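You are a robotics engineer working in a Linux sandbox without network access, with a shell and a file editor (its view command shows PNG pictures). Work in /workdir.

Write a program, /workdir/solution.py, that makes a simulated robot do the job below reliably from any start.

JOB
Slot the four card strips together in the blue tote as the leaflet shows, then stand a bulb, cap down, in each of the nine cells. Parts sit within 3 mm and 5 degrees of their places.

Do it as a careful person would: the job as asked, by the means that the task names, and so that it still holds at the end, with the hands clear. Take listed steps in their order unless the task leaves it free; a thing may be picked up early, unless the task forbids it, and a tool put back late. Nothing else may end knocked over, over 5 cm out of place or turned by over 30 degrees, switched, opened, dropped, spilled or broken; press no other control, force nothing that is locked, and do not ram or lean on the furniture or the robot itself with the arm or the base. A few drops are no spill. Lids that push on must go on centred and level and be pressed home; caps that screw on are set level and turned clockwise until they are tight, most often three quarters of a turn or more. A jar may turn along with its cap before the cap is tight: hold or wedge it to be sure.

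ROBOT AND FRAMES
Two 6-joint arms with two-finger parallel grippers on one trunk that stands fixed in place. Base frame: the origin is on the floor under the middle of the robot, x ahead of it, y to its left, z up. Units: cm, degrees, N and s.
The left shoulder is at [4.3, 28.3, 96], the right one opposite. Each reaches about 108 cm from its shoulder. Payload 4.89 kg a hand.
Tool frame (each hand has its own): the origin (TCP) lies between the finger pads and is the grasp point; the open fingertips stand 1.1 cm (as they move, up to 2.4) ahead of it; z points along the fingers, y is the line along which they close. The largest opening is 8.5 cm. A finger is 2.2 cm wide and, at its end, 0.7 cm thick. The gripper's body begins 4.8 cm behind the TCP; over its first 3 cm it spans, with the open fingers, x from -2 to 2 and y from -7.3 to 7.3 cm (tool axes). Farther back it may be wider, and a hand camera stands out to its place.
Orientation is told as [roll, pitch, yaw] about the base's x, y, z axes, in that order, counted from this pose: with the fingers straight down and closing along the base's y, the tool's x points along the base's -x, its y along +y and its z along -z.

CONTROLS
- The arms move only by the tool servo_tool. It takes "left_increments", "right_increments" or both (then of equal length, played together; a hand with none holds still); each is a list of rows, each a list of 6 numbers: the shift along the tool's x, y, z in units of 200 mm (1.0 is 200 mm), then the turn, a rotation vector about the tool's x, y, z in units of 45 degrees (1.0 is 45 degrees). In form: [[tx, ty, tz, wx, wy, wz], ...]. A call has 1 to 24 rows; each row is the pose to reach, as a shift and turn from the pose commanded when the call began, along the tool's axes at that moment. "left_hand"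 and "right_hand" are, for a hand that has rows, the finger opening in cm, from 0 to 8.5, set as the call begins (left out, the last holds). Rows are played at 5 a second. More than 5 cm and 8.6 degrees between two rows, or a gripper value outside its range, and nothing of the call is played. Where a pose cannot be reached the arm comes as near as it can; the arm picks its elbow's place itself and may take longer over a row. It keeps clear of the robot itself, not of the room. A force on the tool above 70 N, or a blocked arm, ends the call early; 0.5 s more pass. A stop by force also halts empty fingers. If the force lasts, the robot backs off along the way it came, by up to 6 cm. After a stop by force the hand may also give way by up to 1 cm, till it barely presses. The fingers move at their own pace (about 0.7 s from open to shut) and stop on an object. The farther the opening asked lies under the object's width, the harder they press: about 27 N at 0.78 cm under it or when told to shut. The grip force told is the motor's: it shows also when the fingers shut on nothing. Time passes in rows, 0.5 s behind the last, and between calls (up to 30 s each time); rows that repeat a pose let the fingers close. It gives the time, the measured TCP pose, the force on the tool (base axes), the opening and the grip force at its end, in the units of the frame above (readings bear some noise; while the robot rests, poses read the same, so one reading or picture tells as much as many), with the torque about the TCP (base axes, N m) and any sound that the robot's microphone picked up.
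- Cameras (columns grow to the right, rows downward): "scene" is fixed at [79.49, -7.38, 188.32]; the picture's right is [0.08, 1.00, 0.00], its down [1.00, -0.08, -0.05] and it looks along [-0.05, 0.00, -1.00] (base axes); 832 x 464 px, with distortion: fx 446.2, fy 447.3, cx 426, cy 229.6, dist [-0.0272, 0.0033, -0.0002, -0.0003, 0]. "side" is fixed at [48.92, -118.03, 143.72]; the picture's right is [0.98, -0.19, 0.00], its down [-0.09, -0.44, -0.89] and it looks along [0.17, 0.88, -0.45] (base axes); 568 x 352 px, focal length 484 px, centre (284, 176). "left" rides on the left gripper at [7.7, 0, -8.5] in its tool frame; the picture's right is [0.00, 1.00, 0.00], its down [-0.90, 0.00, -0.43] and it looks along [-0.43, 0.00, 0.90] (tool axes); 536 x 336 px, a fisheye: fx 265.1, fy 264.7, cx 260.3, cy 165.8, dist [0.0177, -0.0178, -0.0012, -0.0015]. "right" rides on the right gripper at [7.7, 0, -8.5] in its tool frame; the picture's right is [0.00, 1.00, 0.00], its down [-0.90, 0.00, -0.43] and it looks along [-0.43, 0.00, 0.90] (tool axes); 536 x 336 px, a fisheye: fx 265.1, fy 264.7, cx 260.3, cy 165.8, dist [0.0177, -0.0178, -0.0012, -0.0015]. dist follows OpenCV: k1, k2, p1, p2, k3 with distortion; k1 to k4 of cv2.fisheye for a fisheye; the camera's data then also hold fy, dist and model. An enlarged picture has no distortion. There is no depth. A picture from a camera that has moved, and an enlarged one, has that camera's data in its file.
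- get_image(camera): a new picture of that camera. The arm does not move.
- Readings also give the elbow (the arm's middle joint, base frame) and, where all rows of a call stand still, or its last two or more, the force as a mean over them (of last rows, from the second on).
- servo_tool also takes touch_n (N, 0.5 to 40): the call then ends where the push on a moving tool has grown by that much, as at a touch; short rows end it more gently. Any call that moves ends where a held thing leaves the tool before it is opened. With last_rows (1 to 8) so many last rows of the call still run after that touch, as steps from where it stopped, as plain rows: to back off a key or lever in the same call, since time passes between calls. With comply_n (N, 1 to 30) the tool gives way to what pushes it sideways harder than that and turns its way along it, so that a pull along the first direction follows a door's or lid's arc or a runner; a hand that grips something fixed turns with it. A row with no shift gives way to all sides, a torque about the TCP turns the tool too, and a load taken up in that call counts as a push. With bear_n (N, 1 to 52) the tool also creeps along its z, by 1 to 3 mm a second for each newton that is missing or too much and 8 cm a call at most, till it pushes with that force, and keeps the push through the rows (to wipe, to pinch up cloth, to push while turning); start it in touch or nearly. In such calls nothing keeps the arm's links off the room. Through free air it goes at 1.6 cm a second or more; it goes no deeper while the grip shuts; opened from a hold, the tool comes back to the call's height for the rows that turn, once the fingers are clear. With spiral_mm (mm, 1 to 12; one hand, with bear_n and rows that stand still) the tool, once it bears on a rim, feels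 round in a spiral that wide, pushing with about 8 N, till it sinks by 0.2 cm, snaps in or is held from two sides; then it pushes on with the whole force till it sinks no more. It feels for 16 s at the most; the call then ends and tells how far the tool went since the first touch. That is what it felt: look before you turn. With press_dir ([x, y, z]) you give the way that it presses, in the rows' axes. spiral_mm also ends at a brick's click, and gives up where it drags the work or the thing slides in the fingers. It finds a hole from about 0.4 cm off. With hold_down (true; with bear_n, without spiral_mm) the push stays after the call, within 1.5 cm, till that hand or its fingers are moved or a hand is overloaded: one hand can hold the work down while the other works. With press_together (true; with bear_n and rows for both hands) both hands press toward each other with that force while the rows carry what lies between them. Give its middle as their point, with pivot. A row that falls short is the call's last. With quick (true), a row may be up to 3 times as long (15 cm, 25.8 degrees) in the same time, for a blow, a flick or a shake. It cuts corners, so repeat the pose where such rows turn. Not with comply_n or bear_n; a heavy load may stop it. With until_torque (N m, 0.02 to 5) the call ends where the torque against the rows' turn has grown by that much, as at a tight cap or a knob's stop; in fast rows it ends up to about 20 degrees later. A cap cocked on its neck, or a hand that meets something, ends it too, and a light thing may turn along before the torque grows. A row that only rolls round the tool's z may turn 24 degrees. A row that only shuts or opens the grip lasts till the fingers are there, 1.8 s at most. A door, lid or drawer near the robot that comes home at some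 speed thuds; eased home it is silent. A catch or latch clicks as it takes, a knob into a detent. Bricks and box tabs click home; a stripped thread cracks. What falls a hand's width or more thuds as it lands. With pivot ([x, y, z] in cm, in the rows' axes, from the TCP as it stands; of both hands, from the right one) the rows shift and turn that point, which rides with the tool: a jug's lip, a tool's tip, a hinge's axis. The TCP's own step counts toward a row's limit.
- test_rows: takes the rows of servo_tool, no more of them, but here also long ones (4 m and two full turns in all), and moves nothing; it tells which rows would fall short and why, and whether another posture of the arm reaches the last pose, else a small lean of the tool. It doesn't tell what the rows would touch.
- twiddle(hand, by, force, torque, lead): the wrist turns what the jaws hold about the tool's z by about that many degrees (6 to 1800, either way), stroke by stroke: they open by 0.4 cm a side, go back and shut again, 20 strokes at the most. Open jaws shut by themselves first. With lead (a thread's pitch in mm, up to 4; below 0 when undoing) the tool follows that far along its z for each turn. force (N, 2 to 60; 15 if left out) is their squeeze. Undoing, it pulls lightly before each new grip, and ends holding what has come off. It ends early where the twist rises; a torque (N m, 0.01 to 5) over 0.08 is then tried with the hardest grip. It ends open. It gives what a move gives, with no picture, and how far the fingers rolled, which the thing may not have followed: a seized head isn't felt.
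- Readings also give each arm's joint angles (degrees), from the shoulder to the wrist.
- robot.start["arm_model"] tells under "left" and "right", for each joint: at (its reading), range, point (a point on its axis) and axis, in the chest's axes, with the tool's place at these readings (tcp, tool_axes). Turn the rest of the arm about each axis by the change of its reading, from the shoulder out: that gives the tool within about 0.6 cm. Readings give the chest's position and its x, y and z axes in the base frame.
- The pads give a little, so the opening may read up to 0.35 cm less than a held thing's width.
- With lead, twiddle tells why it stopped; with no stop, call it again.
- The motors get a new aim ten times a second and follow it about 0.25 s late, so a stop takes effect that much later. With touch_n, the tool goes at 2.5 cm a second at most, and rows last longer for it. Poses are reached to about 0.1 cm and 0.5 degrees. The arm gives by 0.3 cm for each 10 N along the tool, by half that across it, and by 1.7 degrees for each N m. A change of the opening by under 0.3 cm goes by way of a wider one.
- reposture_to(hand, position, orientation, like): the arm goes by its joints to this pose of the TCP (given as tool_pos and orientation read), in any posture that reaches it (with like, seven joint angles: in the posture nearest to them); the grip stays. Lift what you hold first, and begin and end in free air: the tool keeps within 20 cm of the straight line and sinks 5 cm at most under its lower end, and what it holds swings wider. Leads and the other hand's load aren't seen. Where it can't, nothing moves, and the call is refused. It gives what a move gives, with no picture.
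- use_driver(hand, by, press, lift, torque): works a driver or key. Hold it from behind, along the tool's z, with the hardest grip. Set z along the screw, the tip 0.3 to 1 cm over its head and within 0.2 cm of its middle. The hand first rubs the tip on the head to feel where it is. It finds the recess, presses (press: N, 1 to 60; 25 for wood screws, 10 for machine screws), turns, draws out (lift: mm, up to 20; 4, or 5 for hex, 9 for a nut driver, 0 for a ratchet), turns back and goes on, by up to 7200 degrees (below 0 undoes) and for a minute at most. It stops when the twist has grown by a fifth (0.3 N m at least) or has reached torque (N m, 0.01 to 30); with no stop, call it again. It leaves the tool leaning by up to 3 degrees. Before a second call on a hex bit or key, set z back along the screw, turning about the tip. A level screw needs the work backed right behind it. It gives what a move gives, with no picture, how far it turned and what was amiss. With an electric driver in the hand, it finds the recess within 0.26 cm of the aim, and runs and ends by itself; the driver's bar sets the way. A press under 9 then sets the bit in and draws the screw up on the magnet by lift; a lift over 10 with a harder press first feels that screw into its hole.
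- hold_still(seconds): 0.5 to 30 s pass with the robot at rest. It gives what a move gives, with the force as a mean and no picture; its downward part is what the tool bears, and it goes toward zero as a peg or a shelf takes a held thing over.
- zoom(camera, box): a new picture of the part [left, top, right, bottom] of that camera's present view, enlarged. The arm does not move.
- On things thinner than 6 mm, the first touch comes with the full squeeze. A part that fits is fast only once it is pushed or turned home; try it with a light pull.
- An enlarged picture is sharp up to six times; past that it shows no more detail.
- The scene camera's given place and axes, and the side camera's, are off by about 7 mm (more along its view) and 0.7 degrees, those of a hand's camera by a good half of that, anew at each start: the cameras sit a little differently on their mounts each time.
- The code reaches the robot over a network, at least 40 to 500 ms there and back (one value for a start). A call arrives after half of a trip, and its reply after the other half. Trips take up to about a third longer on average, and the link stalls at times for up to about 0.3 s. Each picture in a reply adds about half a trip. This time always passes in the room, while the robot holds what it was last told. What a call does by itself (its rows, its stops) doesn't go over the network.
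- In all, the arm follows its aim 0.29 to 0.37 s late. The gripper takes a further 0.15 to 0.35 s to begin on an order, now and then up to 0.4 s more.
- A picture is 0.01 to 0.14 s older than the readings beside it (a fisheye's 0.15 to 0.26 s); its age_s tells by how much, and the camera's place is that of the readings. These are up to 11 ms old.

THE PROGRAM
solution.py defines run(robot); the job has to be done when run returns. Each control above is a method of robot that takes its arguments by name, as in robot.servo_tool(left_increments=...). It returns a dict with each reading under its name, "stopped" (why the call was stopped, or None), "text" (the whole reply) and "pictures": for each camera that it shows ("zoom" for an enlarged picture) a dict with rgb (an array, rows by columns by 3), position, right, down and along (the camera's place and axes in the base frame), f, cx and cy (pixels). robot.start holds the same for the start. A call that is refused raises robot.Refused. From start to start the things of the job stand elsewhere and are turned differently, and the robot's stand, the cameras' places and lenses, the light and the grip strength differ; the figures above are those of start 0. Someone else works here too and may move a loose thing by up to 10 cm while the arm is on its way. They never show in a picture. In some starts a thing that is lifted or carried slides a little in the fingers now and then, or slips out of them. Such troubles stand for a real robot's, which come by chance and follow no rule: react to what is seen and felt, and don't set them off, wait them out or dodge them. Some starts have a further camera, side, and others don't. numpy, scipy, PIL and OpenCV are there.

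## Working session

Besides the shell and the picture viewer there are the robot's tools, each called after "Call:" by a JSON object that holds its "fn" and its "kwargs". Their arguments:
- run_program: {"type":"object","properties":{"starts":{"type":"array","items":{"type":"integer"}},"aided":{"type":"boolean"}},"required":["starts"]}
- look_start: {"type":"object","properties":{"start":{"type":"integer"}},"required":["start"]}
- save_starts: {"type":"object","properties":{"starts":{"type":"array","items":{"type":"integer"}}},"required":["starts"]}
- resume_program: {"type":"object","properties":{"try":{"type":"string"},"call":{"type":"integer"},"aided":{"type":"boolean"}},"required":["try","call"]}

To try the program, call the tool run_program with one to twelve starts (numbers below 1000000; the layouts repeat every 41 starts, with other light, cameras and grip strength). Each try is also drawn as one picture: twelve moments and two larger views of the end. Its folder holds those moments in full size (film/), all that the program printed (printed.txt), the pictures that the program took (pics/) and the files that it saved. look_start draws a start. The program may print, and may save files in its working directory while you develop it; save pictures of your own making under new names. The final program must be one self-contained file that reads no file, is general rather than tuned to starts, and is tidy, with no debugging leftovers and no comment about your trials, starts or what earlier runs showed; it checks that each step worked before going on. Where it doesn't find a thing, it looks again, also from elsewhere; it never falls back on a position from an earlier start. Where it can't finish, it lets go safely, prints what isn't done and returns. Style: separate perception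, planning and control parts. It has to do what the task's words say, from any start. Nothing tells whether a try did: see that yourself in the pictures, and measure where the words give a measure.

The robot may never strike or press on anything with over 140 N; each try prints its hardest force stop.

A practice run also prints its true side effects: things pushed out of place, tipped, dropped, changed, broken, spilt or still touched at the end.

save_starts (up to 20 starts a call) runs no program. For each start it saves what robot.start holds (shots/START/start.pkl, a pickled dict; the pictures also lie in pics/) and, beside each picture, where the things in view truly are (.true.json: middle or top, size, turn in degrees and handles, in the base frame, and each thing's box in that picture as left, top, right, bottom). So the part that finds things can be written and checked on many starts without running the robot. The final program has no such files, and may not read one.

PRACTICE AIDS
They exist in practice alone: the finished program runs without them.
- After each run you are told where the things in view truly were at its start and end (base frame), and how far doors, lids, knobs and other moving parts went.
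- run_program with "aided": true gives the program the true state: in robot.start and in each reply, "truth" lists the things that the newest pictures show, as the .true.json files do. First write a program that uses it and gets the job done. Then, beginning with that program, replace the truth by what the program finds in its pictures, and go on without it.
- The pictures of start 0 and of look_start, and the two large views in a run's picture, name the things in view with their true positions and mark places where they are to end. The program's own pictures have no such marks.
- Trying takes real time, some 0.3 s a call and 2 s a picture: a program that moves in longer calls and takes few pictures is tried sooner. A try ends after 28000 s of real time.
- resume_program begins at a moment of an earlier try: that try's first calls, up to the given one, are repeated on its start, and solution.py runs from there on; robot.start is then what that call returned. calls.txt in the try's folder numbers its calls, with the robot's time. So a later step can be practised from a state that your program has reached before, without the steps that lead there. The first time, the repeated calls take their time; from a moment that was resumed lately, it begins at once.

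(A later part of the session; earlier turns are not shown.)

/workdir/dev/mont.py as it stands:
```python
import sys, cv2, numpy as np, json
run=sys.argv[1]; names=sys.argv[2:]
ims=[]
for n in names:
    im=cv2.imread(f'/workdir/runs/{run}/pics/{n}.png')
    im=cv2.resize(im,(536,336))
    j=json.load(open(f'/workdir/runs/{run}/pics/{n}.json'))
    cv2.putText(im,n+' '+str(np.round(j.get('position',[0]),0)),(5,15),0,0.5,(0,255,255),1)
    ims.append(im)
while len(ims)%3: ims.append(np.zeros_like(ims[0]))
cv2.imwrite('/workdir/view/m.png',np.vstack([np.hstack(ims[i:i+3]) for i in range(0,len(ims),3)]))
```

View /workdir/view/m.png

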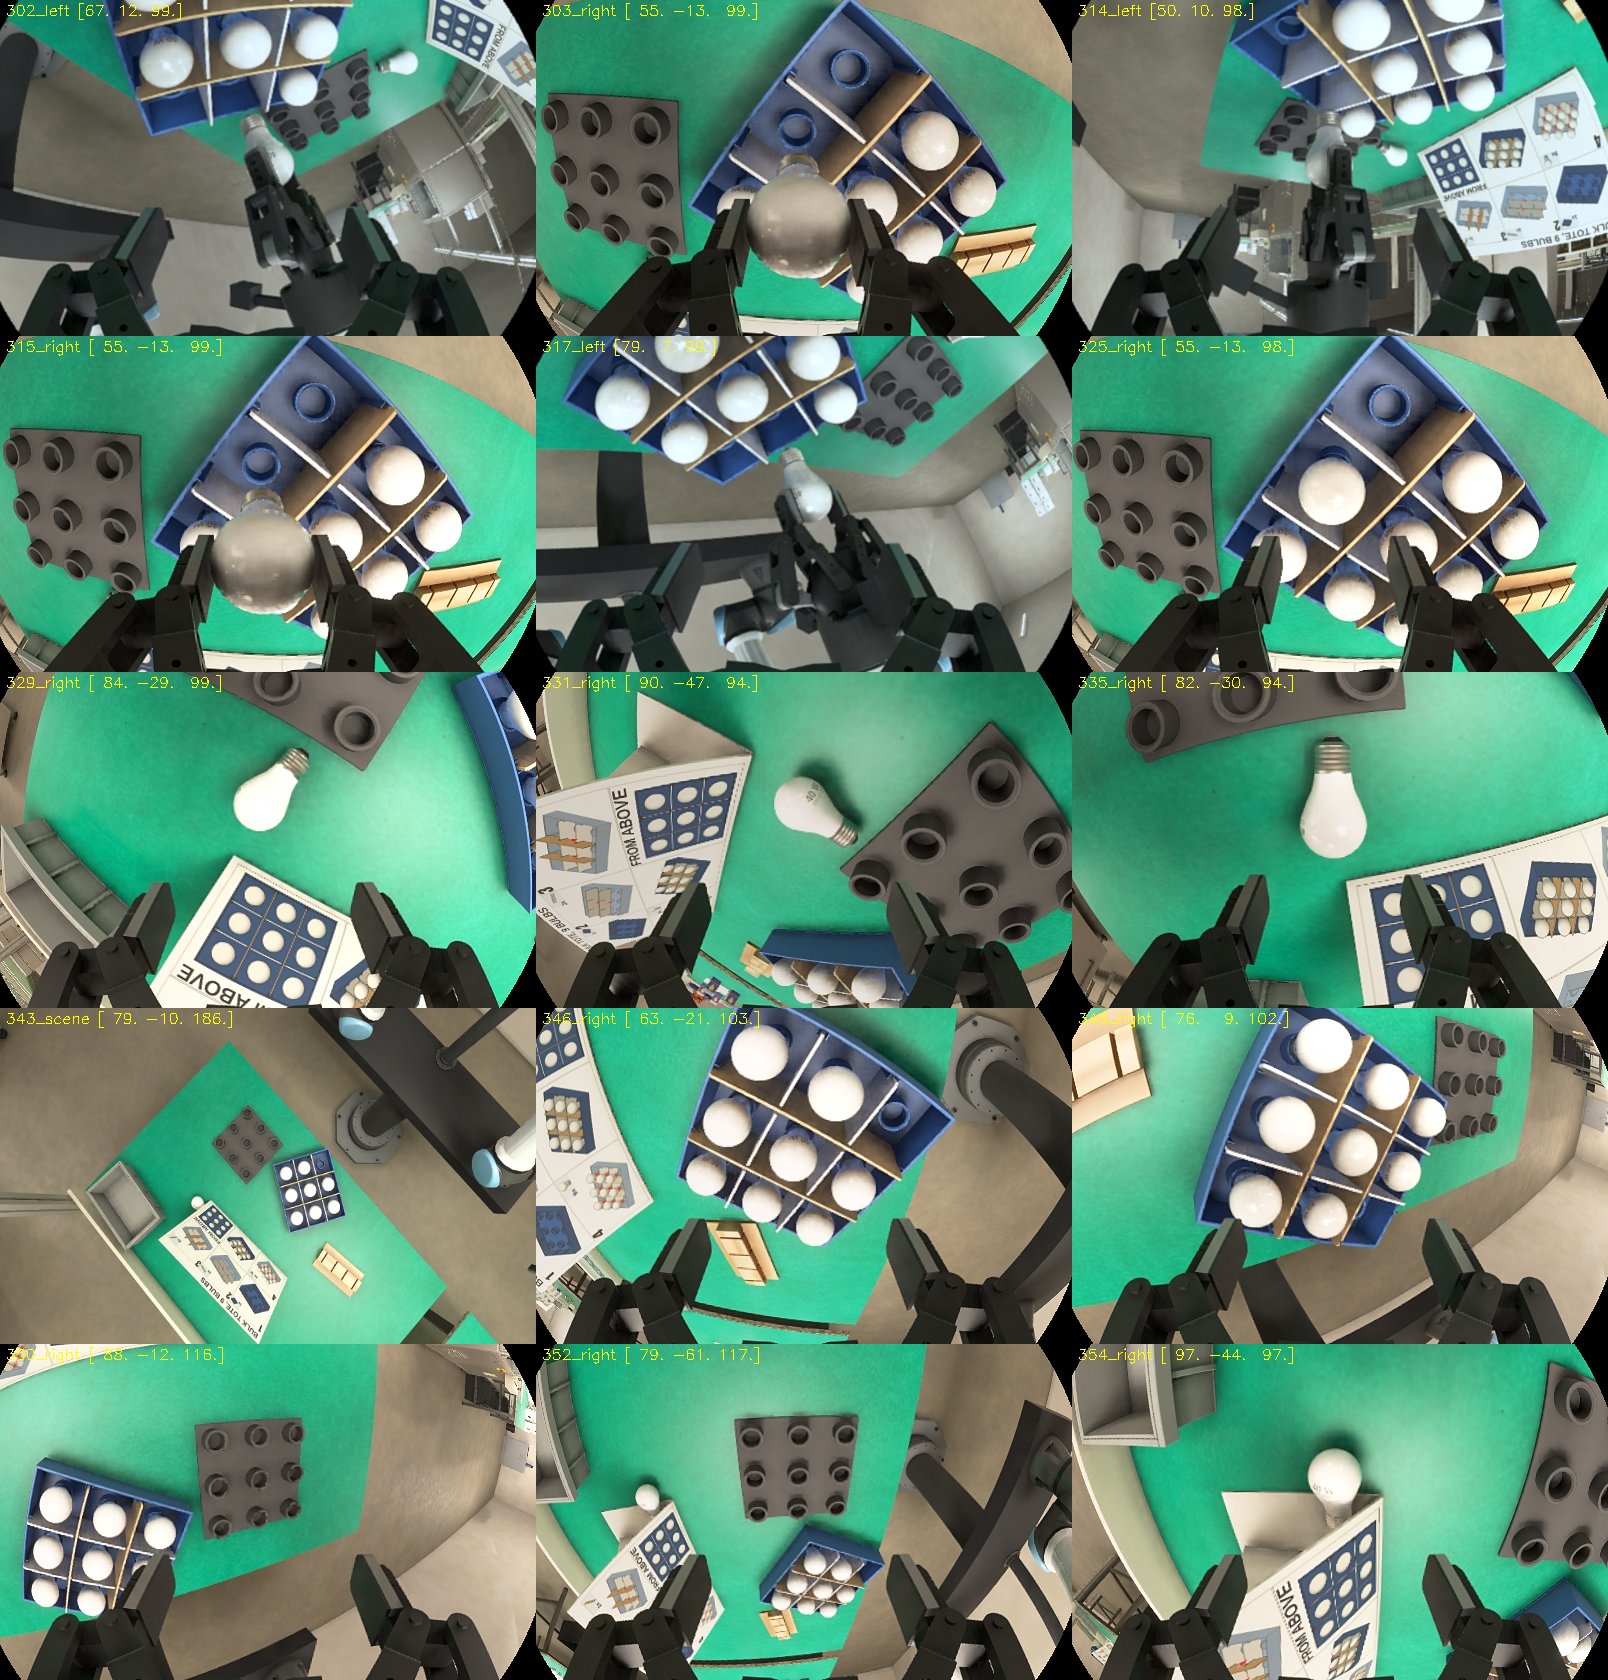

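```bash
cd /workdir; python3 dev/mont.py 023_start114 354_right 356_right 360_right 366_scene 368_left 370_left 374_left 375_right 377_left 380_scene 382_left 384_left; ls runs/023_start114/pics | grep -E '^(35[4-9]|36[0-9])'; sed -n 285,330p runs/023_start114/calls.txt | tr '\n' ';'
```

```text
354_right.json
354_right.png
356_right.json
356_right.png
360_right.json
360_right.png
366_scene.json
366_scene.png
368_left.json
368_left.png
285 624.2 s servo_tool;286 627.2 s servo_tool;287 627.3 s get_image;288 631.4 s servo_tool;289 631.5 s get_image;290 636.2 s servo_tool;291 641.4 s servo_tool;292 641.5 s get_image;293 642.7 s servo_tool;294 645.8 s servo_tool;295 647.1 s servo_tool;296 648.5 s servo_tool;297 650.6 s servo_tool;298 652.4 s servo_tool;299 656.1 s servo_tool;300 656.2 s get_image;301 657.6 s servo_tool;302 661.6 s servo_tool;303 661.7 s get_image;304 665.8 s servo_tool;305 665.9 s get_image;306 669.5 s servo_tool;307 669.6 s get_image;308 673.7 s servo_tool;309 673.8 s get_image;310 685.5 s servo_tool;311 685.6 s get_image;312 689.5 s servo_tool;313 689.6 s get_image;314 693.0 s servo_tool;315 696.8 s servo_tool;316 696.9 s get_image;317 698.4 s servo_tool;318 701.3 s servo_tool;319 702.6 s servo_tool;320 704.1 s servo_tool;321 711.4 s servo_tool;322 711.5 s get_image;323 716.2 s servo_tool;324 716.3 s get_image;325 720.4 s servo_tool;326 720.5 s get_image;327 724.8 s servo_tool;328 730.0 s servo_tool;329 735.9 s servo_tool;330 736.0 s get_image;
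```

View /workdir/view/m.png

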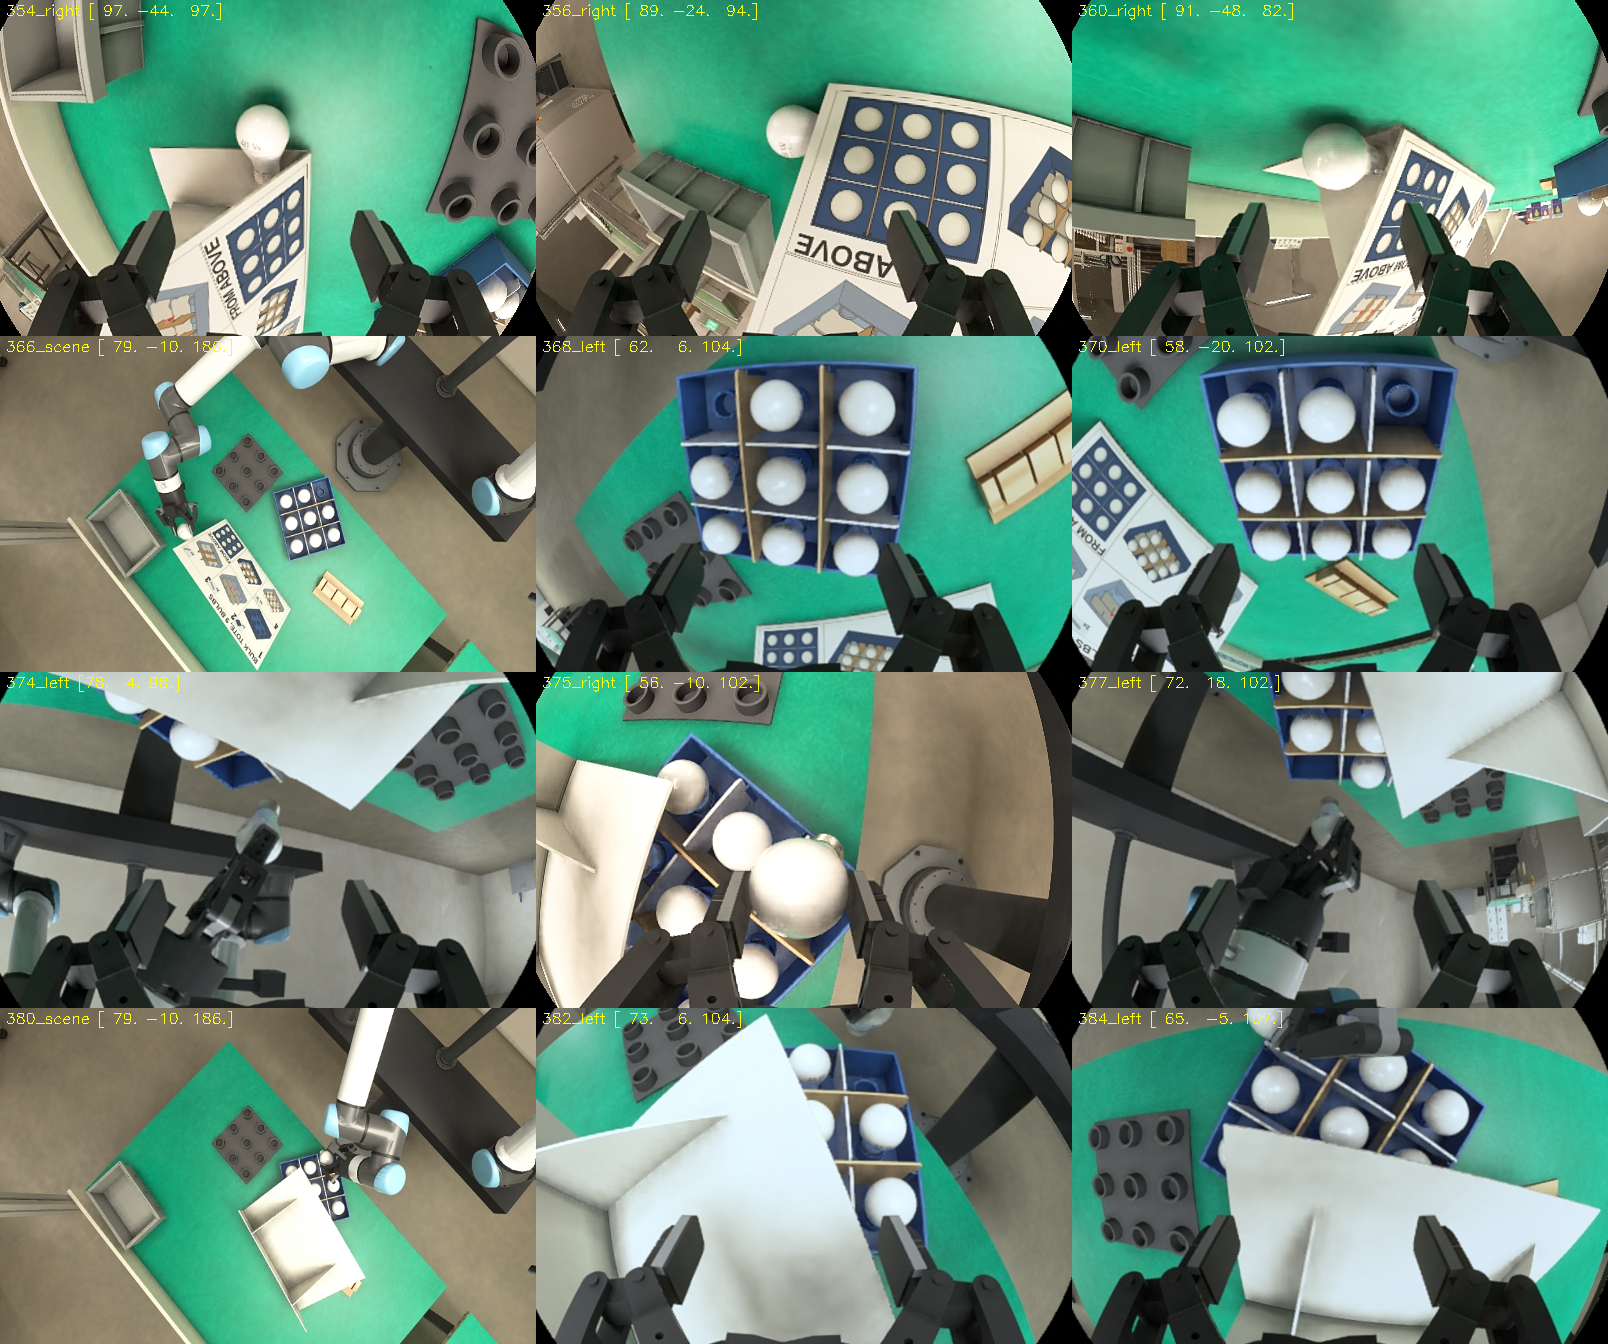

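```bash
cd /workdir; cat src/a_geometry.py src/b_models.py
```

```text
"""Slot four card strips together in the blue tote, then stand a bulb in each of its nine cells.

The file has five parts: geometry, the models of the things, perception, planning and control,
followed by the job that ties them together. Lengths are in cm, angles in degrees, and poses are
4 x 4 matrices in the robot's base frame.
"""
import collections
import copy
import itertools

import cv2
import numpy as np
from scipy import ndimage, spatial
from scipy.spatial.transform import Rotation

TABLE = 74.0
HANDS = ('left', 'right')


# ======================================================================================
# Geometry
# ======================================================================================

X, Y, Z = np.eye(3)


def unit(v):
    v = np.asarray(v, float)
    return v / np.maximum(np.linalg.norm(v, axis=-1, keepdims=True), 1e-9)


def frame(rotation, position):
    """The pose, or the stack of poses, with these rotation matrices and positions."""
    rotation, position = np.asarray(rotation, float), np.asarray(position, float)
    pose = np.zeros(np.broadcast_shapes(rotation.shape[:-2], position.shape[:-1]) + (4, 4))
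    pose[..., :3, :3], pose[..., :3, 3], pose[..., 3, 3] = rotation, position, 1
    return pose


def shift(vector):
    return frame(np.eye(3), vector)


def turn(axis, degrees):
    vector = np.asarray(degrees, float)[..., None] * axis
    rotation = Rotation.from_rotvec(vector.reshape(-1, 3), degrees=True).as_matrix()
    return frame(rotation.reshape(vector.shape + (3,)), np.zeros(3))


def twist(step):
    """The pose of six numbers: a shift and a rotation vector."""
    step = np.asarray(step, float)
    return frame(Rotation.from_rotvec(step[..., 3:], degrees=True).as_matrix(), step[..., :3])


def untwist(pose):
    rotation = Rotation.from_matrix(pose[..., :3, :3]).as_rotvec(degrees=True)
    return np.concatenate([pose[..., :3, 3], rotation], -1)


def inverse(pose):
    back = np.swapaxes(pose[..., :3, :3], -1, -2)
    return frame(back, -(back @ pose[..., :3, 3:])[..., 0])


def apply(pose, points):
    """Points (n, 3) of a pose's own frame, in the frame that the pose is told in."""
    return np.asarray(points, float) @ np.swapaxes(pose[..., :3, :3], -1, -2) + pose[..., None, :3, 3]


def place(pose):
    return pose[..., :3, 3]


def standing(x, y, yaw=0.0, z=TABLE):
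    return shift([x, y, z]) @ turn(Z, yaw)


def heading(pose):
    return np.degrees(np.arctan2(pose[1, 0], pose[0, 0]))


def angle(a, b):
    return np.degrees(np.arccos(np.clip(np.sum(unit(a) * unit(b), -1), -1, 1)))


def gap(a, b):
    """The distance between the places of two poses."""
    return np.linalg.norm(place(a) - place(b), axis=-1)


def is_near(a, b, distance, degrees):
    """Whether two poses agree in their places and in the directions of their z axes."""
    return gap(a, b) < distance and angle(a[:3, 2], b[:3, 2]) < degrees


def pointing(direction, position):
    """A pose, or a stack of them, whose z axis points in this direction."""
    z = unit(direction)
    x = unit(np.cross(np.where(np.abs(z[..., 2:]) < 0.9, Z, Y), z))
    return frame(np.stack([x, np.cross(z, x), z], -1), position)


def circle(count):
    angles = np.linspace(0, 2 * np.pi, count, endpoint=False)
    return np.stack([np.cos(angles), np.sin(angles), 0 * angles], -1)


def between(a, b, steps):
    """Poses on the straight way from a to b, without a."""
    return a @ twist(np.outer(np.arange(1, steps + 1) / steps, untwist(inverse(a) @ b)))


class Solids:
    """Boxes (pose, half sizes) and balls (x, y, z, radius) that take up room and block sight."""

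    def __init__(self, boxes=(), balls=()):
        self.boxes = list(boxes)
        self.balls = np.reshape(np.asarray(balls, float), (-1, 4))

    def __add__(self, other):
        return Solids(self.boxes + other.boxes, np.vstack([self.balls, other.balls]))

    def moved(self, pose):
        return Solids([(pose @ at, half) for at, half in self.boxes],
                      np.c_[apply(pose, self.balls[:, :3]), self.balls[:, 3]])

    def distance(self, points, limit=10.0):
        """How far each point lies from the nearest solid (below zero inside), up to a limit."""
        flat = points.reshape(-1, 3)
        limits = np.broadcast_to(limit, points.shape[:-1]).ravel()
        nearest = limits.astype(float)
        low, high = (flat - limits[:, None]).T.copy(), (flat + limits[:, None]).T.copy()

        def near(centre, span):
            index = np.flatnonzero((low[2] < centre[2] + span[2]) & (high[2] > centre[2] - span[2]))
            for k in (0, 1):
                index = index[(low[k, index] < centre[k] + span[k]) & (high[k, index] > centre[k] - span[k])]
            return index

        for at, half in self.boxes:
            index = near(place(at), np.abs(at[:3, :3]) @ half)
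            if len(index):
                out = np.abs((flat[index] - place(at)) @ at[:3, :3]) - half
                away = np.linalg.norm(np.maximum(out, 0), axis=1) + np.minimum(out.max(1), 0)
                nearest[index] = np.minimum(nearest[index], away)
        for ball in self.balls:
            index = near(ball[:3], ball[[3, 3, 3]])
            if len(index):
                nearest[index] = np.minimum(nearest[index], np.linalg.norm(flat[index] - ball[:3], axis=1) - ball[3])
        return nearest.reshape(points.shape[:-1])

    def hide(self, points, eye, margin=0.1, skip=0.15):
        """Which points an eye cannot see. What lies within `skip` of a point does not hide it."""
        length = np.linalg.norm(eye - points, axis=1)
        ray = (eye - points) / length[:, None]
        hidden = np.zeros(len(points), bool)
        for at, half in self.boxes:
            start, way = (points - place(at)) @ at[:3, :3], ray @ at[:3, :3]
            way = np.where(np.abs(way) < 1e-9, 1e-9, way)
            first, second = (-half - margin - start) / way, (half + margin - start) / way
            enter, leave = np.minimum(first, second).max(1), np.maximum(first, second).min(1)
            hidden |= (enter < leave) & (enter > skip) & (enter < length)
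        if len(self.balls):
            offset = self.balls[None, :, :3] - points[:, None]
            along = np.einsum('ijk,ik->ij', offset, ray)
            aside = np.einsum('ijk,ijk->ij', offset, offset) - along ** 2
            hidden |= np.any((aside < (self.balls[:, 3] + margin) ** 2) & (along > skip)
                             & (along < length[:, None] - 3), axis=1)
        return hidden


def box(low, high):
    low, high = np.array(low, float), np.array(high, float)
    return shift((low + high) / 2), (high - low) / 2


# ======================================================================================
# Models of the things
#
# Each has a pose, the solids that it takes up, and an outline: points on the edges that an
# eye sees, their outward normals, and the mix of red, green and blue that falls off there.
# ======================================================================================

REDNESS = np.array([1.0, 0.0, 0.0])
BLUENESS = np.array([0.0, -1.0, 1.0])
BRIGHT_BLUE = np.array([0.0, 0.0, 1.0])
NOT_GREEN = np.array([1.0, -1.0, 0.0])
OWN_COLOUR = np.zeros(3)  # in place of a mix: the colour changes from the thing's own to any other


def edge(start, end, outward, eye, colour, spacing=0.6):
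    """The outline of one straight edge, as rows of point, normal and colour."""
    start, end = np.asarray(start, float), np.asarray(end, float)
    count = max(1, round(np.linalg.norm(end - start) / spacing))
    points = start + np.outer((np.arange(count) + 0.5) / count, end - start)
    normals = unit(np.cross(end - start, points - eye))
    normals *= np.sign(normals @ outward)[:, None]
    return np.c_[points, normals, np.tile(colour, (count, 1))]


def ring(centre, radius, sign, eye, colour):
    """The outline of a level ring's outer (+1) or inner (-1) edge, where its wall is in sight."""
    out = circle(20)
    points = centre + radius * out
    normals = unit(np.cross(np.cross(Z, out), points - eye))
    normals *= np.sign(sign * np.sum(normals * out, 1))[:, None]
    rows = np.c_[points, normals, np.tile(colour, (len(out), 1))]
    return rows[np.sum(sign * out * unit(eye - points), 1) > 0.02]


def rectangle(half_x, half_y, z=0.0, count=6):
    """Points on the border of a level rectangle."""
    along, ones = np.linspace(-1, 1, count + 2)[1:-1], np.ones(count)
    border = np.vstack([np.c_[along, ones], np.c_[along, -ones], np.c_[ones, along], np.c_[-ones, along]])
    return np.c_[border * [half_x, half_y], np.full(len(border), z)]


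def is_blue(rgb):
    return np.clip((rgb[..., 2] - rgb[..., :2].max(-1)) / (rgb[..., 2] + 0.05) / 0.1 - 1.2, 0, 1)


def is_green(rgb):
    return np.clip((rgb[..., 1] - rgb[..., 0]) / (rgb[..., 1] + 0.03) / 0.12 - 1.2, 0, 1) * (1 - is_blue(rgb))


def is_plain(rgb):
    """Neither the table's green nor the tote's blue."""
    return 1 - is_green(rgb) - is_blue(rgb)


def is_dark(rgb):
    return is_plain(rgb) * np.clip((0.5 - rgb[..., 0]) / 0.1, 0, 1)


def is_light(rgb):
    return is_plain(rgb) - is_dark(rgb)


def warmth(rgb):
    return (rgb[..., 0] - rgb[..., 2]) / (rgb[..., 0] + 0.03)


def is_brown(rgb):
    return np.clip((warmth(rgb) - 0.25) / 0.12, 0, 1) * np.clip(rgb[..., 0] / 0.1 - 2, 0, 1)


def is_wood(rgb):
    return np.clip((warmth(rgb) - 0.15) / 0.12, 0, 1) * np.clip(rgb[..., 0] / 0.1 - 2, 0, 1)


def is_glaring_brown(rgb):
    """Brown, or the pale yellow of brown card that mirrors the light."""
    yellowness = (rgb[..., 1] - rgb[..., 2]) / (rgb[..., 0] + 0.03)
    glare = is_plain(rgb) * np.clip((rgb[..., 0] - 0.55) / 0.1, 0, 1) * np.clip((yellowness - 0.07) / 0.04, 0, 1)
    return np.maximum(is_brown(rgb), glare)


def is_white(rgb):
    return is_plain(rgb) * np.clip((rgb[..., 0] - 0.3) / 0.12, 0, 1) * np.clip((0.39 - warmth(rgb)) / 0.12, 0, 1)


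def paleness(rgb):
    return rgb.min(-1)


class Thing:
    SHADED = False  # whether parts of it may look darker than what lies behind them

    def __init__(self, pose):
        self.pose = pose

    def at(self, pose):
        """The same thing in another pose."""
        other = copy.copy(self)
        other.pose = pose
        return other

    def solids(self):
        return self.shape().moved(self.pose)


class Tray(Thing):
    """A tray with three by three sockets for bulbs. Its origin is the middle of its underside."""
    CELLS = list(itertools.product((-1, 0, 1), repeat=2))

    def socket(self, cell, height):
        return np.array([cell[0] * self.PITCH[0], cell[1] * self.PITCH[1], height])

    def seat(self, cell):
        """The pose of a bulb that stands in a cell's socket."""
        return self.pose @ shift(self.socket(cell, self.FLOOR + Bulb.FOOT))

    def covers(self, point):
        return np.all(np.abs(apply(inverse(self.pose), [point])[0, :2]) < self.HALF)

    def sides(self):
        """For each side: its outward direction and distance, its own direction and half length."""
        return [(sign * out, self.HALF[k], along, self.HALF[1 - k])
                for k, (out, along) in enumerate([(X, Y), (Y, X)]) for sign in (1, -1)]

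    def socket_outlines(self, eye, colour):
        return [ring(self.socket(cell, self.SOCKET_TOP), radius, sign, eye, colour)
                for cell in self.CELLS for radius, sign in zip(self.SOCKET_RADII, (-1, 1))]

    def socket_boxes(self):
        corner = np.array([self.SOCKET_RADII[1], self.SOCKET_RADII[1], 0]) * 0.93
        return [box(self.socket(cell, 0) - corner, self.socket(cell, self.SOCKET_TOP) + corner)
                for cell in self.CELLS]


class Tote(Tray):
    HALF, HEIGHT, WALL, FLOOR = (12.4, 11.5), 5.6, 0.37, 0.4
    PITCH, SOCKET_TOP, SOCKET_RADII = (8.0, 7.4), 2.62, (1.385, 1.74)
    GROOVES = list(itertools.product(('white', 'brown'), (-1, 1)))

    def pattern(self):
        inside = np.vstack([rectangle(10.4, 9.5, 4), rectangle(5, 5, 2, 2)])
        return [(inside, is_blue, 1), (rectangle(14.9, 14, 4), is_blue, -1)]

    def walls(self):
        boxes = []
        for out, distance, along, half in self.sides():
            middle = out * (distance - self.WALL / 2) + Z * self.HEIGHT / 2
            boxes.append((shift(middle), np.abs(out) * self.WALL / 2 + along * half + Z * self.HEIGHT / 2))
        return boxes

    def shape(self):
        floor = box([-self.HALF[0], -self.HALF[1], 0], [*self.HALF, self.FLOOR])
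        return Solids(self.walls() + [floor] + self.socket_boxes())

    def outline(self, eye, coarse):
        rows = []
        for out, distance, along, half in self.sides():
            ends = np.outer([-1, 1], along) * (half - 0.7) + out * distance
            top = ends + Z * self.HEIGHT
            if eye @ out < distance:
                rows.append(edge(*top, out + Z, eye, BLUENESS))
                if not coarse and eye @ out < distance - 2:
                    rows.append(edge(*(top - out * self.WALL), -out, eye, BRIGHT_BLUE))
            else:
                rows.append(edge(*ends, out - Z, eye, BLUENESS, 0.6 if coarse else 2.0))
                if not coarse and eye @ out > distance + 2:
                    rows.append(edge(*top, out, eye, BRIGHT_BLUE))
        if not coarse:
            rings = np.vstack(self.socket_outlines(eye, BRIGHT_BLUE))
            rows.append(rings[~Solids(self.walls()).hide(rings[:, :3], eye)])
        return np.vstack(rows)

    def groove(self, key):
        """The pose of a strip that is home in one of the two pairs of grooves for its colour."""
        colour, side = key
        height = self.FLOOR + Strip.HEIGHT / 2
        if colour == 'white':
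            return self.pose @ shift([0, side * self.PITCH[1] / 2, height])
        return self.pose @ shift([side * self.PITCH[0] / 2, 0, height]) @ turn(Z, 90)


class Carrier(Tray):
    HALF, FLOOR = (10.8, 10.8), 0.6
    PITCH, SOCKET_TOP, SOCKET_RADII = (8.0, 8.0), 2.8, (1.42, 1.97)

    def pattern(self):
        inside = np.vstack([rectangle(9.6, 9.6), rectangle(4, 4, 0, 3)])
        return [(inside, is_dark, 1), (rectangle(12.2, 12.2), is_plain, -1)]

    def shape(self):
        return Solids([box([-self.HALF[0], -self.HALF[1], 0], [*self.HALF, self.FLOOR])] + self.socket_boxes())

    def outline(self, eye, coarse):
        rows = []
        for out, distance, along, half in self.sides():
            ends = np.outer([-1, 1], along) * (half - 0.5) + out * distance
            far = eye @ out < distance
            rows.append(edge(*(ends + Z * self.FLOOR * far), out + (Z if far else -Z), eye, NOT_GREEN,
                             0.6 if coarse else 1.5))
        return np.vstack(rows if coarse else rows + self.socket_outlines(eye, REDNESS))


class Strip(Thing):
    """A card strip, x along it and z up as it stands in the tote: a white one has its two slots
    in the top edge, a brown one in the bottom edge."""
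    HEIGHT, THICK, SLOT_DEPTH, SLOT_WIDTH = 6.6, 0.3, 3.4, 0.42
    KINDS = {'white': (23.8, 4.0, 1), 'brown': (22.0, 3.7, -1)}

    def __init__(self, colour, pose, stray=False):
        super().__init__(pose)
        self.colour, self.stray = colour, stray
        self.length, self.slot, self.slot_side = self.KINDS[colour]
        self.half = np.array([self.length, self.THICK, self.HEIGHT]) / 2
        self.measure = is_white if colour == 'white' else is_glaring_brown if stray else is_brown

    def shape(self):
        return Solids([box(-self.half, self.half)])

    def pattern(self):
        x, z = self.half[0], self.half[2]
        inside = np.vstack([rectangle(x - 0.6, z - 0.6, count=4), rectangle(x - 5, 0.9, count=2)])
        outside = rectangle(x + 0.8, z + 0.8, count=4)
        return [(inside[:, [0, 2, 1]], self.measure, 1), (outside[:, [0, 2, 1]], self.measure, -1)]

    def balls(self):
        xs = np.linspace(0.3 - self.half[0], self.half[0] - 0.3, 17)
        return np.array([[x, 0, z, 0.3] for x in xs for z in (-3.0, -1.5, 0, 1.5, 3.0)])

    def grid(self, spacing, inset=0.0):
        """Points all over its middle plane."""
        xs, zs = (np.linspace(-half, half, round(2 * half / spacing) + 1) for half in self.half[::2] - inset)
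        return np.array([[x, 0, z] for x in xs for z in zs])

    def borders(self, coarse):
        """The straight pieces of the cut border, as start, end and outward direction."""
        x, z, up = self.half[0] - 0.2, self.half[2], self.slot_side * Z
        pieces = [(-x * X - z * up, x * X - z * up, -up)]
        pieces += [(s * self.half[0] * X - (z - 0.3) * Z, s * self.half[0] * X + (z - 0.3) * Z, s * X)
                   for s in (-1, 1)]
        stops = [-x, -self.slot - 0.6, -self.slot + 0.6, self.slot - 0.6, self.slot + 0.6, x]
        pieces += [(a * X + z * up, b * X + z * up, up) for a, b in zip(stops[::2], stops[1::2])]
        if not coarse:
            for middle, s in itertools.product((-self.slot, self.slot), (-1, 1)):
                wall = (middle + s * self.SLOT_WIDTH / 2) * X
                pieces.append((wall + (z - self.SLOT_DEPTH + 0.5) * up, wall + (z - 0.9) * up, -s * X))
        return pieces

    def outline(self, eye, coarse):
        face = Y * np.sign(eye[1])
        near = face * self.half[1]
        edge_on = abs(eye[1]) < 0.04 * np.linalg.norm(eye)
        rows = [np.zeros((0, 9))]
        for start, end, out in self.borders(coarse):
            spacing = 0.35 if out[0] else 0.7
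            in_slot = out[0] and abs(start[0]) < self.half[0]
            sight = eye - (start + end) / 2
            if in_slot and abs(sight[0]) > 0.6 * abs(sight[1]):
                continue
            colour = REDNESS if edge_on or (out[2] > 0 and unit(sight)[2] > 0.2) else OWN_COLOUR
            if sight @ out > 0:
                rows.append(edge(start - near, end - near, out - face, eye, colour, spacing))
                if edge_on or (out[2] > 0 and not coarse and sight @ out > abs(sight[1])):
                    rows.append(edge(start + near, end + near, face - out * 0.1, eye, colour, spacing))
            elif not edge_on:
                rows.append(edge(start + near, end + near, out + face, eye, colour, spacing))
        return np.vstack(rows)


class Bulb(Thing):
    """A bulb. Its origin is the middle of the globe, and z points away from the cap."""
    RADIUS, FOOT = 2.41, 6.35
    SHADED = True
    PROFILE = np.array([(2.24, -0.87), (1.96, -1.6), (1.6, -2.4), (1.37, -3.2), (1.27, -3.9), (1.29, -5.4),
                        (1.26, -5.53), (1.14, -5.69), (0.88, -5.79)])

    def __init__(self, pose, sure=True):
        super().__init__(pose)
        self.sure = sure

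    def balls(self):
        return np.array([[0, 0, 0, self.RADIUS], [0, 0, -2.0, 1.7], [0, 0, -3.6, 1.34], [0, 0, -5.05, 1.3]])

    def shape(self):
        return Solids(balls=self.balls())

    def lean(self):
        return angle(self.pose[:3, 2], Z)

    def globe_outline(self, eye, count=48):
        distance = np.linalg.norm(eye)
        sine = self.RADIUS / distance
        toward = pointing(eye, np.zeros(3))
        normals = apply(toward, circle(count) * np.sqrt(1 - sine ** 2) + sine * Z)
        return np.c_[normals * self.RADIUS, normals, np.tile(REDNESS, (count, 1))]

    def stem_outline(self, eye):
        lengths = np.r_[0, np.cumsum(np.linalg.norm(np.diff(self.PROFILE, axis=0), axis=1))]
        along = np.r_[np.arange(0, lengths[-4], 0.25), np.arange(lengths[-4], lengths[-1], 0.07)]
        radius, height = (np.interp(along, lengths, column) for column in self.PROFILE.T)
        slope = ndimage.gaussian_filter1d(np.gradient(np.c_[radius, height], along, axis=0), 1.5, axis=0)
        out, up = unit(slope[:, ::-1] * [-1, 1]).T
        aside = max(np.hypot(eye[0], eye[1]), 1e-6)
        cosine = (out * radius + up * (height - eye[2])) / np.maximum(out * aside, 1e-6)
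        rows = []
        for sign in (1, -1):
            bearing = np.arctan2(eye[1], eye[0]) + sign * np.arccos(np.clip(cosine, -1, 1))
            way = np.c_[np.cos(bearing), np.sin(bearing)]
            rows.append(np.c_[way * radius[:, None], height, way * out[:, None], up,
                              np.tile(REDNESS, (len(way), 1))][np.abs(cosine) < 1])
        rows = np.vstack(rows)
        return rows[~Solids(balls=self.balls()[:2]).hide(rows[:, :3], eye, margin=0.08, skip=1.0)]

    def outline(self, eye, coarse):
        globe = self.globe_outline(eye)
        return np.vstack([globe[globe[:, 2] > self.PROFILE[0, 1]], self.stem_outline(eye)])


class Globe(Bulb):
    """A bulb whose cap is yet to be found."""

    def outline(self, eye, coarse):
        return self.globe_outline(eye)


class Holder(Thing):
    """The wooden stand of the strips, x along the strips."""
    PITCH, FLOOR = 5.0, 0.8

    def pattern(self):
        inside = np.vstack([rectangle(4, 8.5, 1), rectangle(1, 5, 2, 3)])
        return [(inside, is_wood, 1), (rectangle(15, 13, 3), is_plain, -0.6),
                (rectangle(6.2, 10.7, 0.8), is_wood, -0.4)]

    def slots(self):
        """The poses of strips that stand in it."""
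        return self.pose @ shift([[0, k * self.PITCH, self.FLOOR + Strip.HEIGHT / 2] for k in (-1.5, -0.5, 0.5, 1.5)])

    def shape(self):
        return Solids([box([-5, -9.5, 0], [5, 9.5, self.FLOOR]), box([-2.2, -9.5, 0], [2.2, 9.5, 2.6])])

    def outline(self, eye, coarse):
        sides = [(s * out, distance, along * half) for s in (-1, 1)
                 for out, distance, along, half in ((X, 5, Y, 9.3), (Y, 9.5, X, 4.8))]
        return np.vstack([edge(out * distance - half + Z * self.FLOOR, out * distance + half + Z * self.FLOOR,
                               out + Z * (eye @ out < distance), eye, REDNESS) for out, distance, half in sides])


class Leaflet(Thing):
    """The leaning leaflet. Its origin is the middle of its lower edge, and x points behind it."""
    WIDTH, HEIGHT, LEAN = 42.0, 29.7, 26.0

    def pattern(self):
        sheet = turn(Y, self.LEAN - 90) @ shift(X * self.HEIGHT / 2)
        inside, outside = (rectangle(self.HEIGHT / 2 + step, self.WIDTH / 2 + step, count=8) for step in (-1.2, 2))
        return [(apply(sheet, inside), is_light, 1), (apply(sheet, outside), is_light, -1)]

    def shape(self):
        sheet, half = box([0, -self.WIDTH / 2, 0], [1, self.WIDTH / 2, self.HEIGHT])
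        return Solids([(turn(Y, self.LEAN) @ sheet, half),
                       box([9, -self.WIDTH / 2, 0], [19, self.WIDTH / 2, 18])])

    def outline(self, eye, coarse):
        up, side = turn(Y, self.LEAN)[:3, 2] * self.HEIGHT, Y * self.WIDTH / 2
        borders = [(-side, side, -X - Z), (up - side, up + side, up), (side, side + up, Y), (-side, up - side, -Y)]
        return np.vstack([edge(*border, eye, REDNESS, 1.5) for border in borders])
```

```bash
cd /workdir; cat src/c_views.py src/h_survey.py
```

```text
# ======================================================================================
# Perception: pictures, and fitting outlines to them
# ======================================================================================

BLOOM = 0.3  # pixels by which blur makes a bright thing look larger


def sample(image, pixels):
    flat = pixels.reshape(-1, 2).astype(np.float32)
    rows = np.pad(flat, ((0, -len(flat) % 1024), (0, 0))).reshape(-1, 1024, 2)
    found = cv2.remap(image, rows, None, cv2.INTER_LINEAR, borderMode=cv2.BORDER_REPLICATE)
    return found.reshape((-1,) + image.shape[2:])[:len(flat)].reshape(pixels.shape[:-1] + image.shape[2:])


class View:
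    """A picture with its camera. `mount` is the camera's correction, shared by all its pictures."""

    def __init__(self, picture, mount):
        self.rgb = cv2.GaussianBlur(np.asarray(picture['rgb'], np.float32) / 255, (0, 0), 0.6)
        table = self.rgb[::4, ::4, 1][is_green(self.rgb[::4, ::4]) > 0.9]
        if len(table) > 100:
            self.rgb *= 0.62 / np.median(table)
        self.measures = {}
        self.size = np.array(self.rgb.shape[1::-1])
        u, _, vt = np.linalg.svd(np.c_[picture['right'], picture['down'], picture['along']])
        self.given = frame(u @ vt, picture['position'])
        self.mount = mount
        self.focal = np.array([picture['f'], picture.get('fy') or picture['f']])
        self.centre = np.array([picture['cx'], picture['cy']]) - 0.5
        self.distortion = picture.get('dist')
        self.fisheye = picture.get('model') == 'fisheye'
        self.blockers = Solids()

    @property
    def pose(self):
        return self.given @ twist(self.mount)

    def project(self, points):
        pose = self.pose
        x, y, z = np.moveaxis((np.asarray(points, float) - place(pose)) @ pose[:3, :3], -1, 0)
        k = self.distortion
        if self.fisheye:
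            radius = np.maximum(np.hypot(x, y), 1e-9)
            theta = np.arctan2(radius, z)
            t = np.minimum(theta, 1.4) ** 2
            scale = theta * (1 + t * (k[0] + t * (k[1] + t * (k[2] + t * k[3])))) / radius
            u, v = x * scale, y * scale
        else:
            u, v = x / np.maximum(z, 1e-3), y / np.maximum(z, 1e-3)
            if k is not None:
                t = np.minimum(u * u + v * v, 4)
                scale = 1 + t * (k[0] + t * (k[1] + t * k[4]))
                u, v = (u * scale + 2 * k[2] * u * v + k[3] * (t + 2 * u * u),
                        v * scale + k[2] * (t + 2 * v * v) + 2 * k[3] * u * v)
        return np.stack([u, v], -1) * self.focal + self.centre

    def within(self, pixels):
        inside = np.all((pixels > 2) & (pixels < self.size - 3), axis=-1)
        if self.fisheye:
            inside &= np.linalg.norm(pixels - self.centre, axis=-1) < 1.03 * self.focal[0]
        return inside

    def shows(self, points):
        """Which points fall within the picture."""
        return self.within(self.project(points))

    def colours(self, points):
        return sample(self.rgb, self.project(points))

    def likeness(self, measure, points):
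        """A measure of colour at these points; nan outside the picture."""
        if measure not in self.measures:
            self.measures[measure] = measure(self.rgb).astype(np.float32)
        pixels = self.project(points)
        return np.where(self.within(pixels), sample(self.measures[measure], pixels), np.nan)

    def silhouette(self, points):
        """The convex figure that these points make in the picture."""
        mask = np.zeros(self.rgb.shape[:2], np.uint8)
        points = points[angle(points - place(self.pose), self.pose[:3, 2]) < 75]
        if len(points):
            cv2.fillConvexPoly(mask, cv2.convexHull(self.project(points).round().astype(np.int32)), 1)
        return mask

    def muted(self, measure, solids, table):
        """This view with a measure weakened beyond the table, and where the solids or the arms are."""
        solids, mask = solids + self.blockers, 1 - self.silhouette(table)
        lattice = np.array(list(itertools.product(np.linspace(-1, 1, 5), repeat=3)))
        for at, half in solids.boxes:
            mask |= self.silhouette(apply(at, lattice * half))
        for centre, radius in zip(solids.balls[:, :3], solids.balls[:, 3]):
            if (centre - place(self.pose)) @ self.pose[:3, 2] > 2 * radius:
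                pixel = self.project(centre).round().astype(int).tolist()
                cv2.circle(mask, pixel, int(radius / self.pixel(centre)), 1, -1)
        other = copy.copy(self)
        other.measures = {measure: (measure(self.rgb) * (1 - 0.7 * mask)).astype(np.float32)}
        return other

    def pixel(self, points):
        """The size of a pixel at these points."""
        return np.linalg.norm(points - place(self.pose), axis=-1) / self.focal[0]


def visible_outline(thing, view, blockers, coarse):
    eye = place(view.pose)
    rows = thing.outline(apply(inverse(thing.pose), [eye])[0], coarse)
    points, normals = apply(thing.pose, rows[:, :3]), rows[:, 3:6] @ thing.pose[:3, :3].T
    seen = view.shows(points) & ~(view.blockers + blockers).hide(points, eye)
    return points[seen], normals[seen], rows[seen, 6:]


def find_edges(view, points, normals, colours, reach, any_step):
    """How far along each normal the colour falls off most steeply (nan where it does not).

    With `any_step`, a change of colour the other way counts too, though less."""
    pixel = view.pixel(points)
    step = np.maximum(reach / 12, 0.3 * pixel)
    ticks, rows = np.arange(-17, 18), np.arange(len(points))
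    seen = view.colours(points[:, None] + (step[:, None] * ticks)[..., None] * normals[:, None])
    departure = np.linalg.norm(seen - seen[:, :3].mean(1, keepdims=True), axis=2)
    profile = np.where(colours.any(1)[:, None], np.einsum('ijk,ik->ij', seen, colours), -departure)
    fall, change = (-5 * ndimage.gaussian_filter1d(values, 1.6, axis=1, order=1, mode='nearest')
                    for values in (profile, seen))
    weight = np.exp(-0.5 * (ticks / 10) ** 2)
    if any_step:
        weight = weight * np.where(fall > 0, 1.0, 0.6)
        fall = np.linalg.norm(change - 0.6 * change.mean(2, keepdims=True), axis=2)
    peaks = (fall >= np.roll(fall, 1, 1)) & (fall >= np.roll(fall, -1, 1)) & (np.abs(ticks) < 14)
    best = np.argmax(fall * peaks * weight, axis=1).clip(1, len(ticks) - 2)
    before, top, after = (fall[rows, best + k] for k in (-1, 0, 1))
    finer = np.clip(0.5 * (before - after) / np.minimum(before - 2 * top + after, -1e-6), -1, 1)
    bloom = BLOOM * pixel * np.clip(change[rows, best].mean(1) / np.maximum(top, 1e-6) * 2, -1, 1)
    return np.where((top > 0.025) & (top >= before) & (top >= after), (ticks[best] + finer) * step - bloom, np.nan)


def fit(thing, views, spread, reaches, blockers=None, mounts=(), mount_spread=None):
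    """Move a thing so that its outline meets the edges in the views.

    `spread` tells how far the pose may be off, along and about the thing's own axes; `reaches` tells
    how far edges are sought in each round. The camera corrections in `mounts` are refined as well.
    Returns the share of the visible outline that lies on an edge in the end."""
    blockers = blockers or Solids()
    origin, start = thing.pose, [mount.copy() for mount in mounts]
    prior = 1 / np.maximum(np.concatenate([spread] + [mount_spread] * len(mounts)), 1e-4) ** 2

    def slopes(pose, points, normals):
        lever = np.cross(points - place(pose), normals) @ pose[:3, :3]
        return np.c_[normals @ pose[:3, :3], np.radians(lever)]

    support = 0.0
    for reach in reaches:
        rows, offsets, pixels = [], [], []
        for view in views:
            points, normals, colours = visible_outline(thing, view, blockers, reach > 0.45)
            if len(points):
                rows.append(np.hstack([slopes(thing.pose, points, normals)] + [
                    -slopes(view.pose, points, normals) * (view.mount is mount) for mount in mounts]))
                offsets.append(find_edges(view, points, normals, colours, reach, thing.SHADED and reach <= 0.15))
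                pixels.append(view.pixel(points))
        if not rows:
            return 0.0
        rows, offsets, pixels = np.vstack(rows), np.concatenate(offsets), np.concatenate(pixels)
        found = ~np.isnan(offsets)
        if found.sum() < 8:
            return 0.0
        rows, offsets, pixels = rows[found], offsets[found], pixels[found]
        noise = np.maximum(0.7 * pixels + 0.01, reach / 6)
        gone = np.concatenate([untwist(inverse(origin) @ thing.pose)] + [m - s for m, s in zip(mounts, start)])
        step = np.zeros(len(gone))
        for slack in (4, 3, 2, 1.5, 1, 1):
            weights = 1 / (1 + ((offsets - rows @ step) / (slack * noise)) ** 2) ** 2 / (2 * noise) ** 2
            step = np.linalg.solve(rows.T * weights @ rows + np.diag(prior), rows.T * weights @ offsets - prior * gone)
        thing.pose = thing.pose @ twist(step[:6])
        for k, mount in enumerate(mounts):
            mount += step[6 * k + 6:6 * k + 12]
        support = np.sum(np.abs(offsets - rows @ step) < pixels + 0.04) / len(found)
    return support


# ======================================================================================
# Control: looking for the things
# ======================================================================================

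class Scout:
    """Takes the pictures that keep the world up to date."""

    def __init__(self, rig):
        self.rig, self.world = rig, rig.world
        self.calibrated = False

    def views_of(self, target, distance, count, steep=50):
        """Pictures of a place from the free hand nearest to it, or else from above."""
        views = []
        for arm in sorted(self.rig.arms.values(), key=lambda arm: np.linalg.norm(target - shoulder(arm.hand))):
            if arm.load is None and len(views) < count:
                views += self.rig.look_around(arm, target, distance, count - len(views), steep)
        return views or [self.rig.look('scene')]

    def sweep(self):
        """Pictures of the whole table from the hands."""
        return [view for y in (40, 12, -12, -40) for view in self.views_of(np.array([80, y, TABLE]), 45, 1, 65)]

    def survey(self):
        """Find everything anew."""
        world, rig = self.world, self.rig
        world.surveyed = False
        for arm in rig.arms.values():
            rig.park(arm)
        scene = rig.look('scene')
        world.leaflet = world.leaflet or find_standing(Leaflet(None), [scene], range(-60, 61, 10))
        tote_views = self.locate_tote(scene)
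        loaded = any(arm.load for arm in rig.arms.values())
        for arm in rig.arms.values():
            arm.heard_fall = loaded
        if not loaded:
            self.locate_stands(scene)
            self.locate_strips(scene, tote_views)
            self.locate_bulbs(scene, tote_views)
        world.surveyed = True

    def locate_tote(self, scene):
        """Find the tote exactly. Returns the close pictures of it."""
        world = self.world
        contents = world.contents() + self.rig.loads()
        for attempt in range(3):
            if attempt or world.tote is None:
                found = find_tote(self.sweep() if attempt == 2 else [self.rig.look('scene') if attempt else scene])
                if found is None:
                    continue
                world.move_tote(found)
                contents = world.contents() + self.rig.loads()
            middle = place(world.tote.pose) + 3 * Z
            if not self.calibrated:
                views = [view for arm in self.rig.arms.values() for view in self.rig.look_around(arm, middle, 30, 3)]
                self.calibrated = calibrate(world.tote, views, scene, self.rig.mounts)
                if self.calibrated:
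                    return views
            else:
                views = self.views_of(middle, 30, 2, 55)
                if fit(world.tote, views, flat(2, 4), (1.5, 0.8, 0.4, 0.2, 0.12), contents) > 0.55:
                    return views
        raise Setback('the tote was not found')

    def locate_stands(self, scene):
        world = self.world
        if world.leaflet:
            fit(world.leaflet, [scene], flat(2, 3), (3, 2, 1))
        world.carrier = find_standing(Carrier(None), [scene], range(-45, 45, 10))
        if world.carrier:
            fit(world.carrier, [scene], flat(1, 5), (1.5, 1, 0.5, 0.3))
        world.table, world.spots = find_table(scene)

    def locate_strips(self, scene, tote_views):
        """Find each strip: home, in the holder, or astray."""
        world = self.world
        world.strips = [strip for strip in world.strips if not strip.stray]
        for key in Tote.GROOVES:
            if key not in world.grooves and is_home(Strip(key[0], world.tote.groove(key)), tote_views, world.solids()):
                world.grooves.add(key)
        if not world.open_grooves():
            return
        holder_views = self.search_holder(scene)
        for colour in list(world.missing_strips().elements()):
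            self.search_stray(colour, scene, holder_views)

    def search_holder(self, scene):
        """Find the holder and the strips that stand in it. Returns the close pictures of it."""
        world = self.world
        rough = find_holder([scene]) or world.holder or find_holder(self.sweep())
        if rough is None:
            return []
        views = self.views_of(place(rough.pose) + 4 * Z, 30, 4, 45)
        if world.holder is None or not still_there(world.holder, views, world.contents()):
            world.holder, world.strips = align_holder(find_holder(views) or rough, views), []
        world.strips += find_racked_strips(views + [scene], world)
        return views

    def search_stray(self, colour, scene, holder_views):
        """Look for a strip at the holder, wherever its colour shows, and at the tote."""
        world = self.world
        places = [(place(world.holder.pose), holder_views)] if world.holder else []
        places += [(middle, []) for middle in stray_patches(colour, scene, world) + [place(world.tote.pose)]]
        best, most = [], 0.55
        for middle, views in places:
            if most < 0.78:
                views = views or self.views_of(middle + 2 * Z, 32, 3, 40)
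                strip, sureness = find_stray_strip(colour, middle, views + [scene], world)
                if sureness > most:
                    best, most = [strip], sureness
        world.strips += best

    def locate_bulbs(self, scene, tote_views):
        world = self.world
        views = [scene]
        middle = place((world.carrier or world.tote).pose) + 3 * Z
        views += self.views_of(middle, 48, 2, 55)
        if world.carrier:
            fit(world.carrier, views, flat(1, 3), (0.5, 0.3, 0.2))
        world.sort_bulbs(find_bulbs(views + tote_views[-2:], world))
        if len(world.bulbs) + len(world.cells) < len(Tote.CELLS):
            views += self.sweep()
            world.sort_bulbs(find_bulbs(views + tote_views[-2:], world))

    def look_closer(self, bulb):
        """Find the bulbs around one of them anew, from near by."""
        middle = place(bulb.pose)
        views = self.views_of(middle, 24, 4 if self.world.tote.covers(middle) else 2, 45)
        found = find_bulbs(views, self.world, middle[:2] - 9, middle[:2] + 9)
        near = [one for one in found if gap(one.pose, bulb.pose) < 3]
        if not near:
            raise Setback('a bulb is not where it seemed to be')
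        bulb.pose, bulb.sure = near[0].pose, True
```

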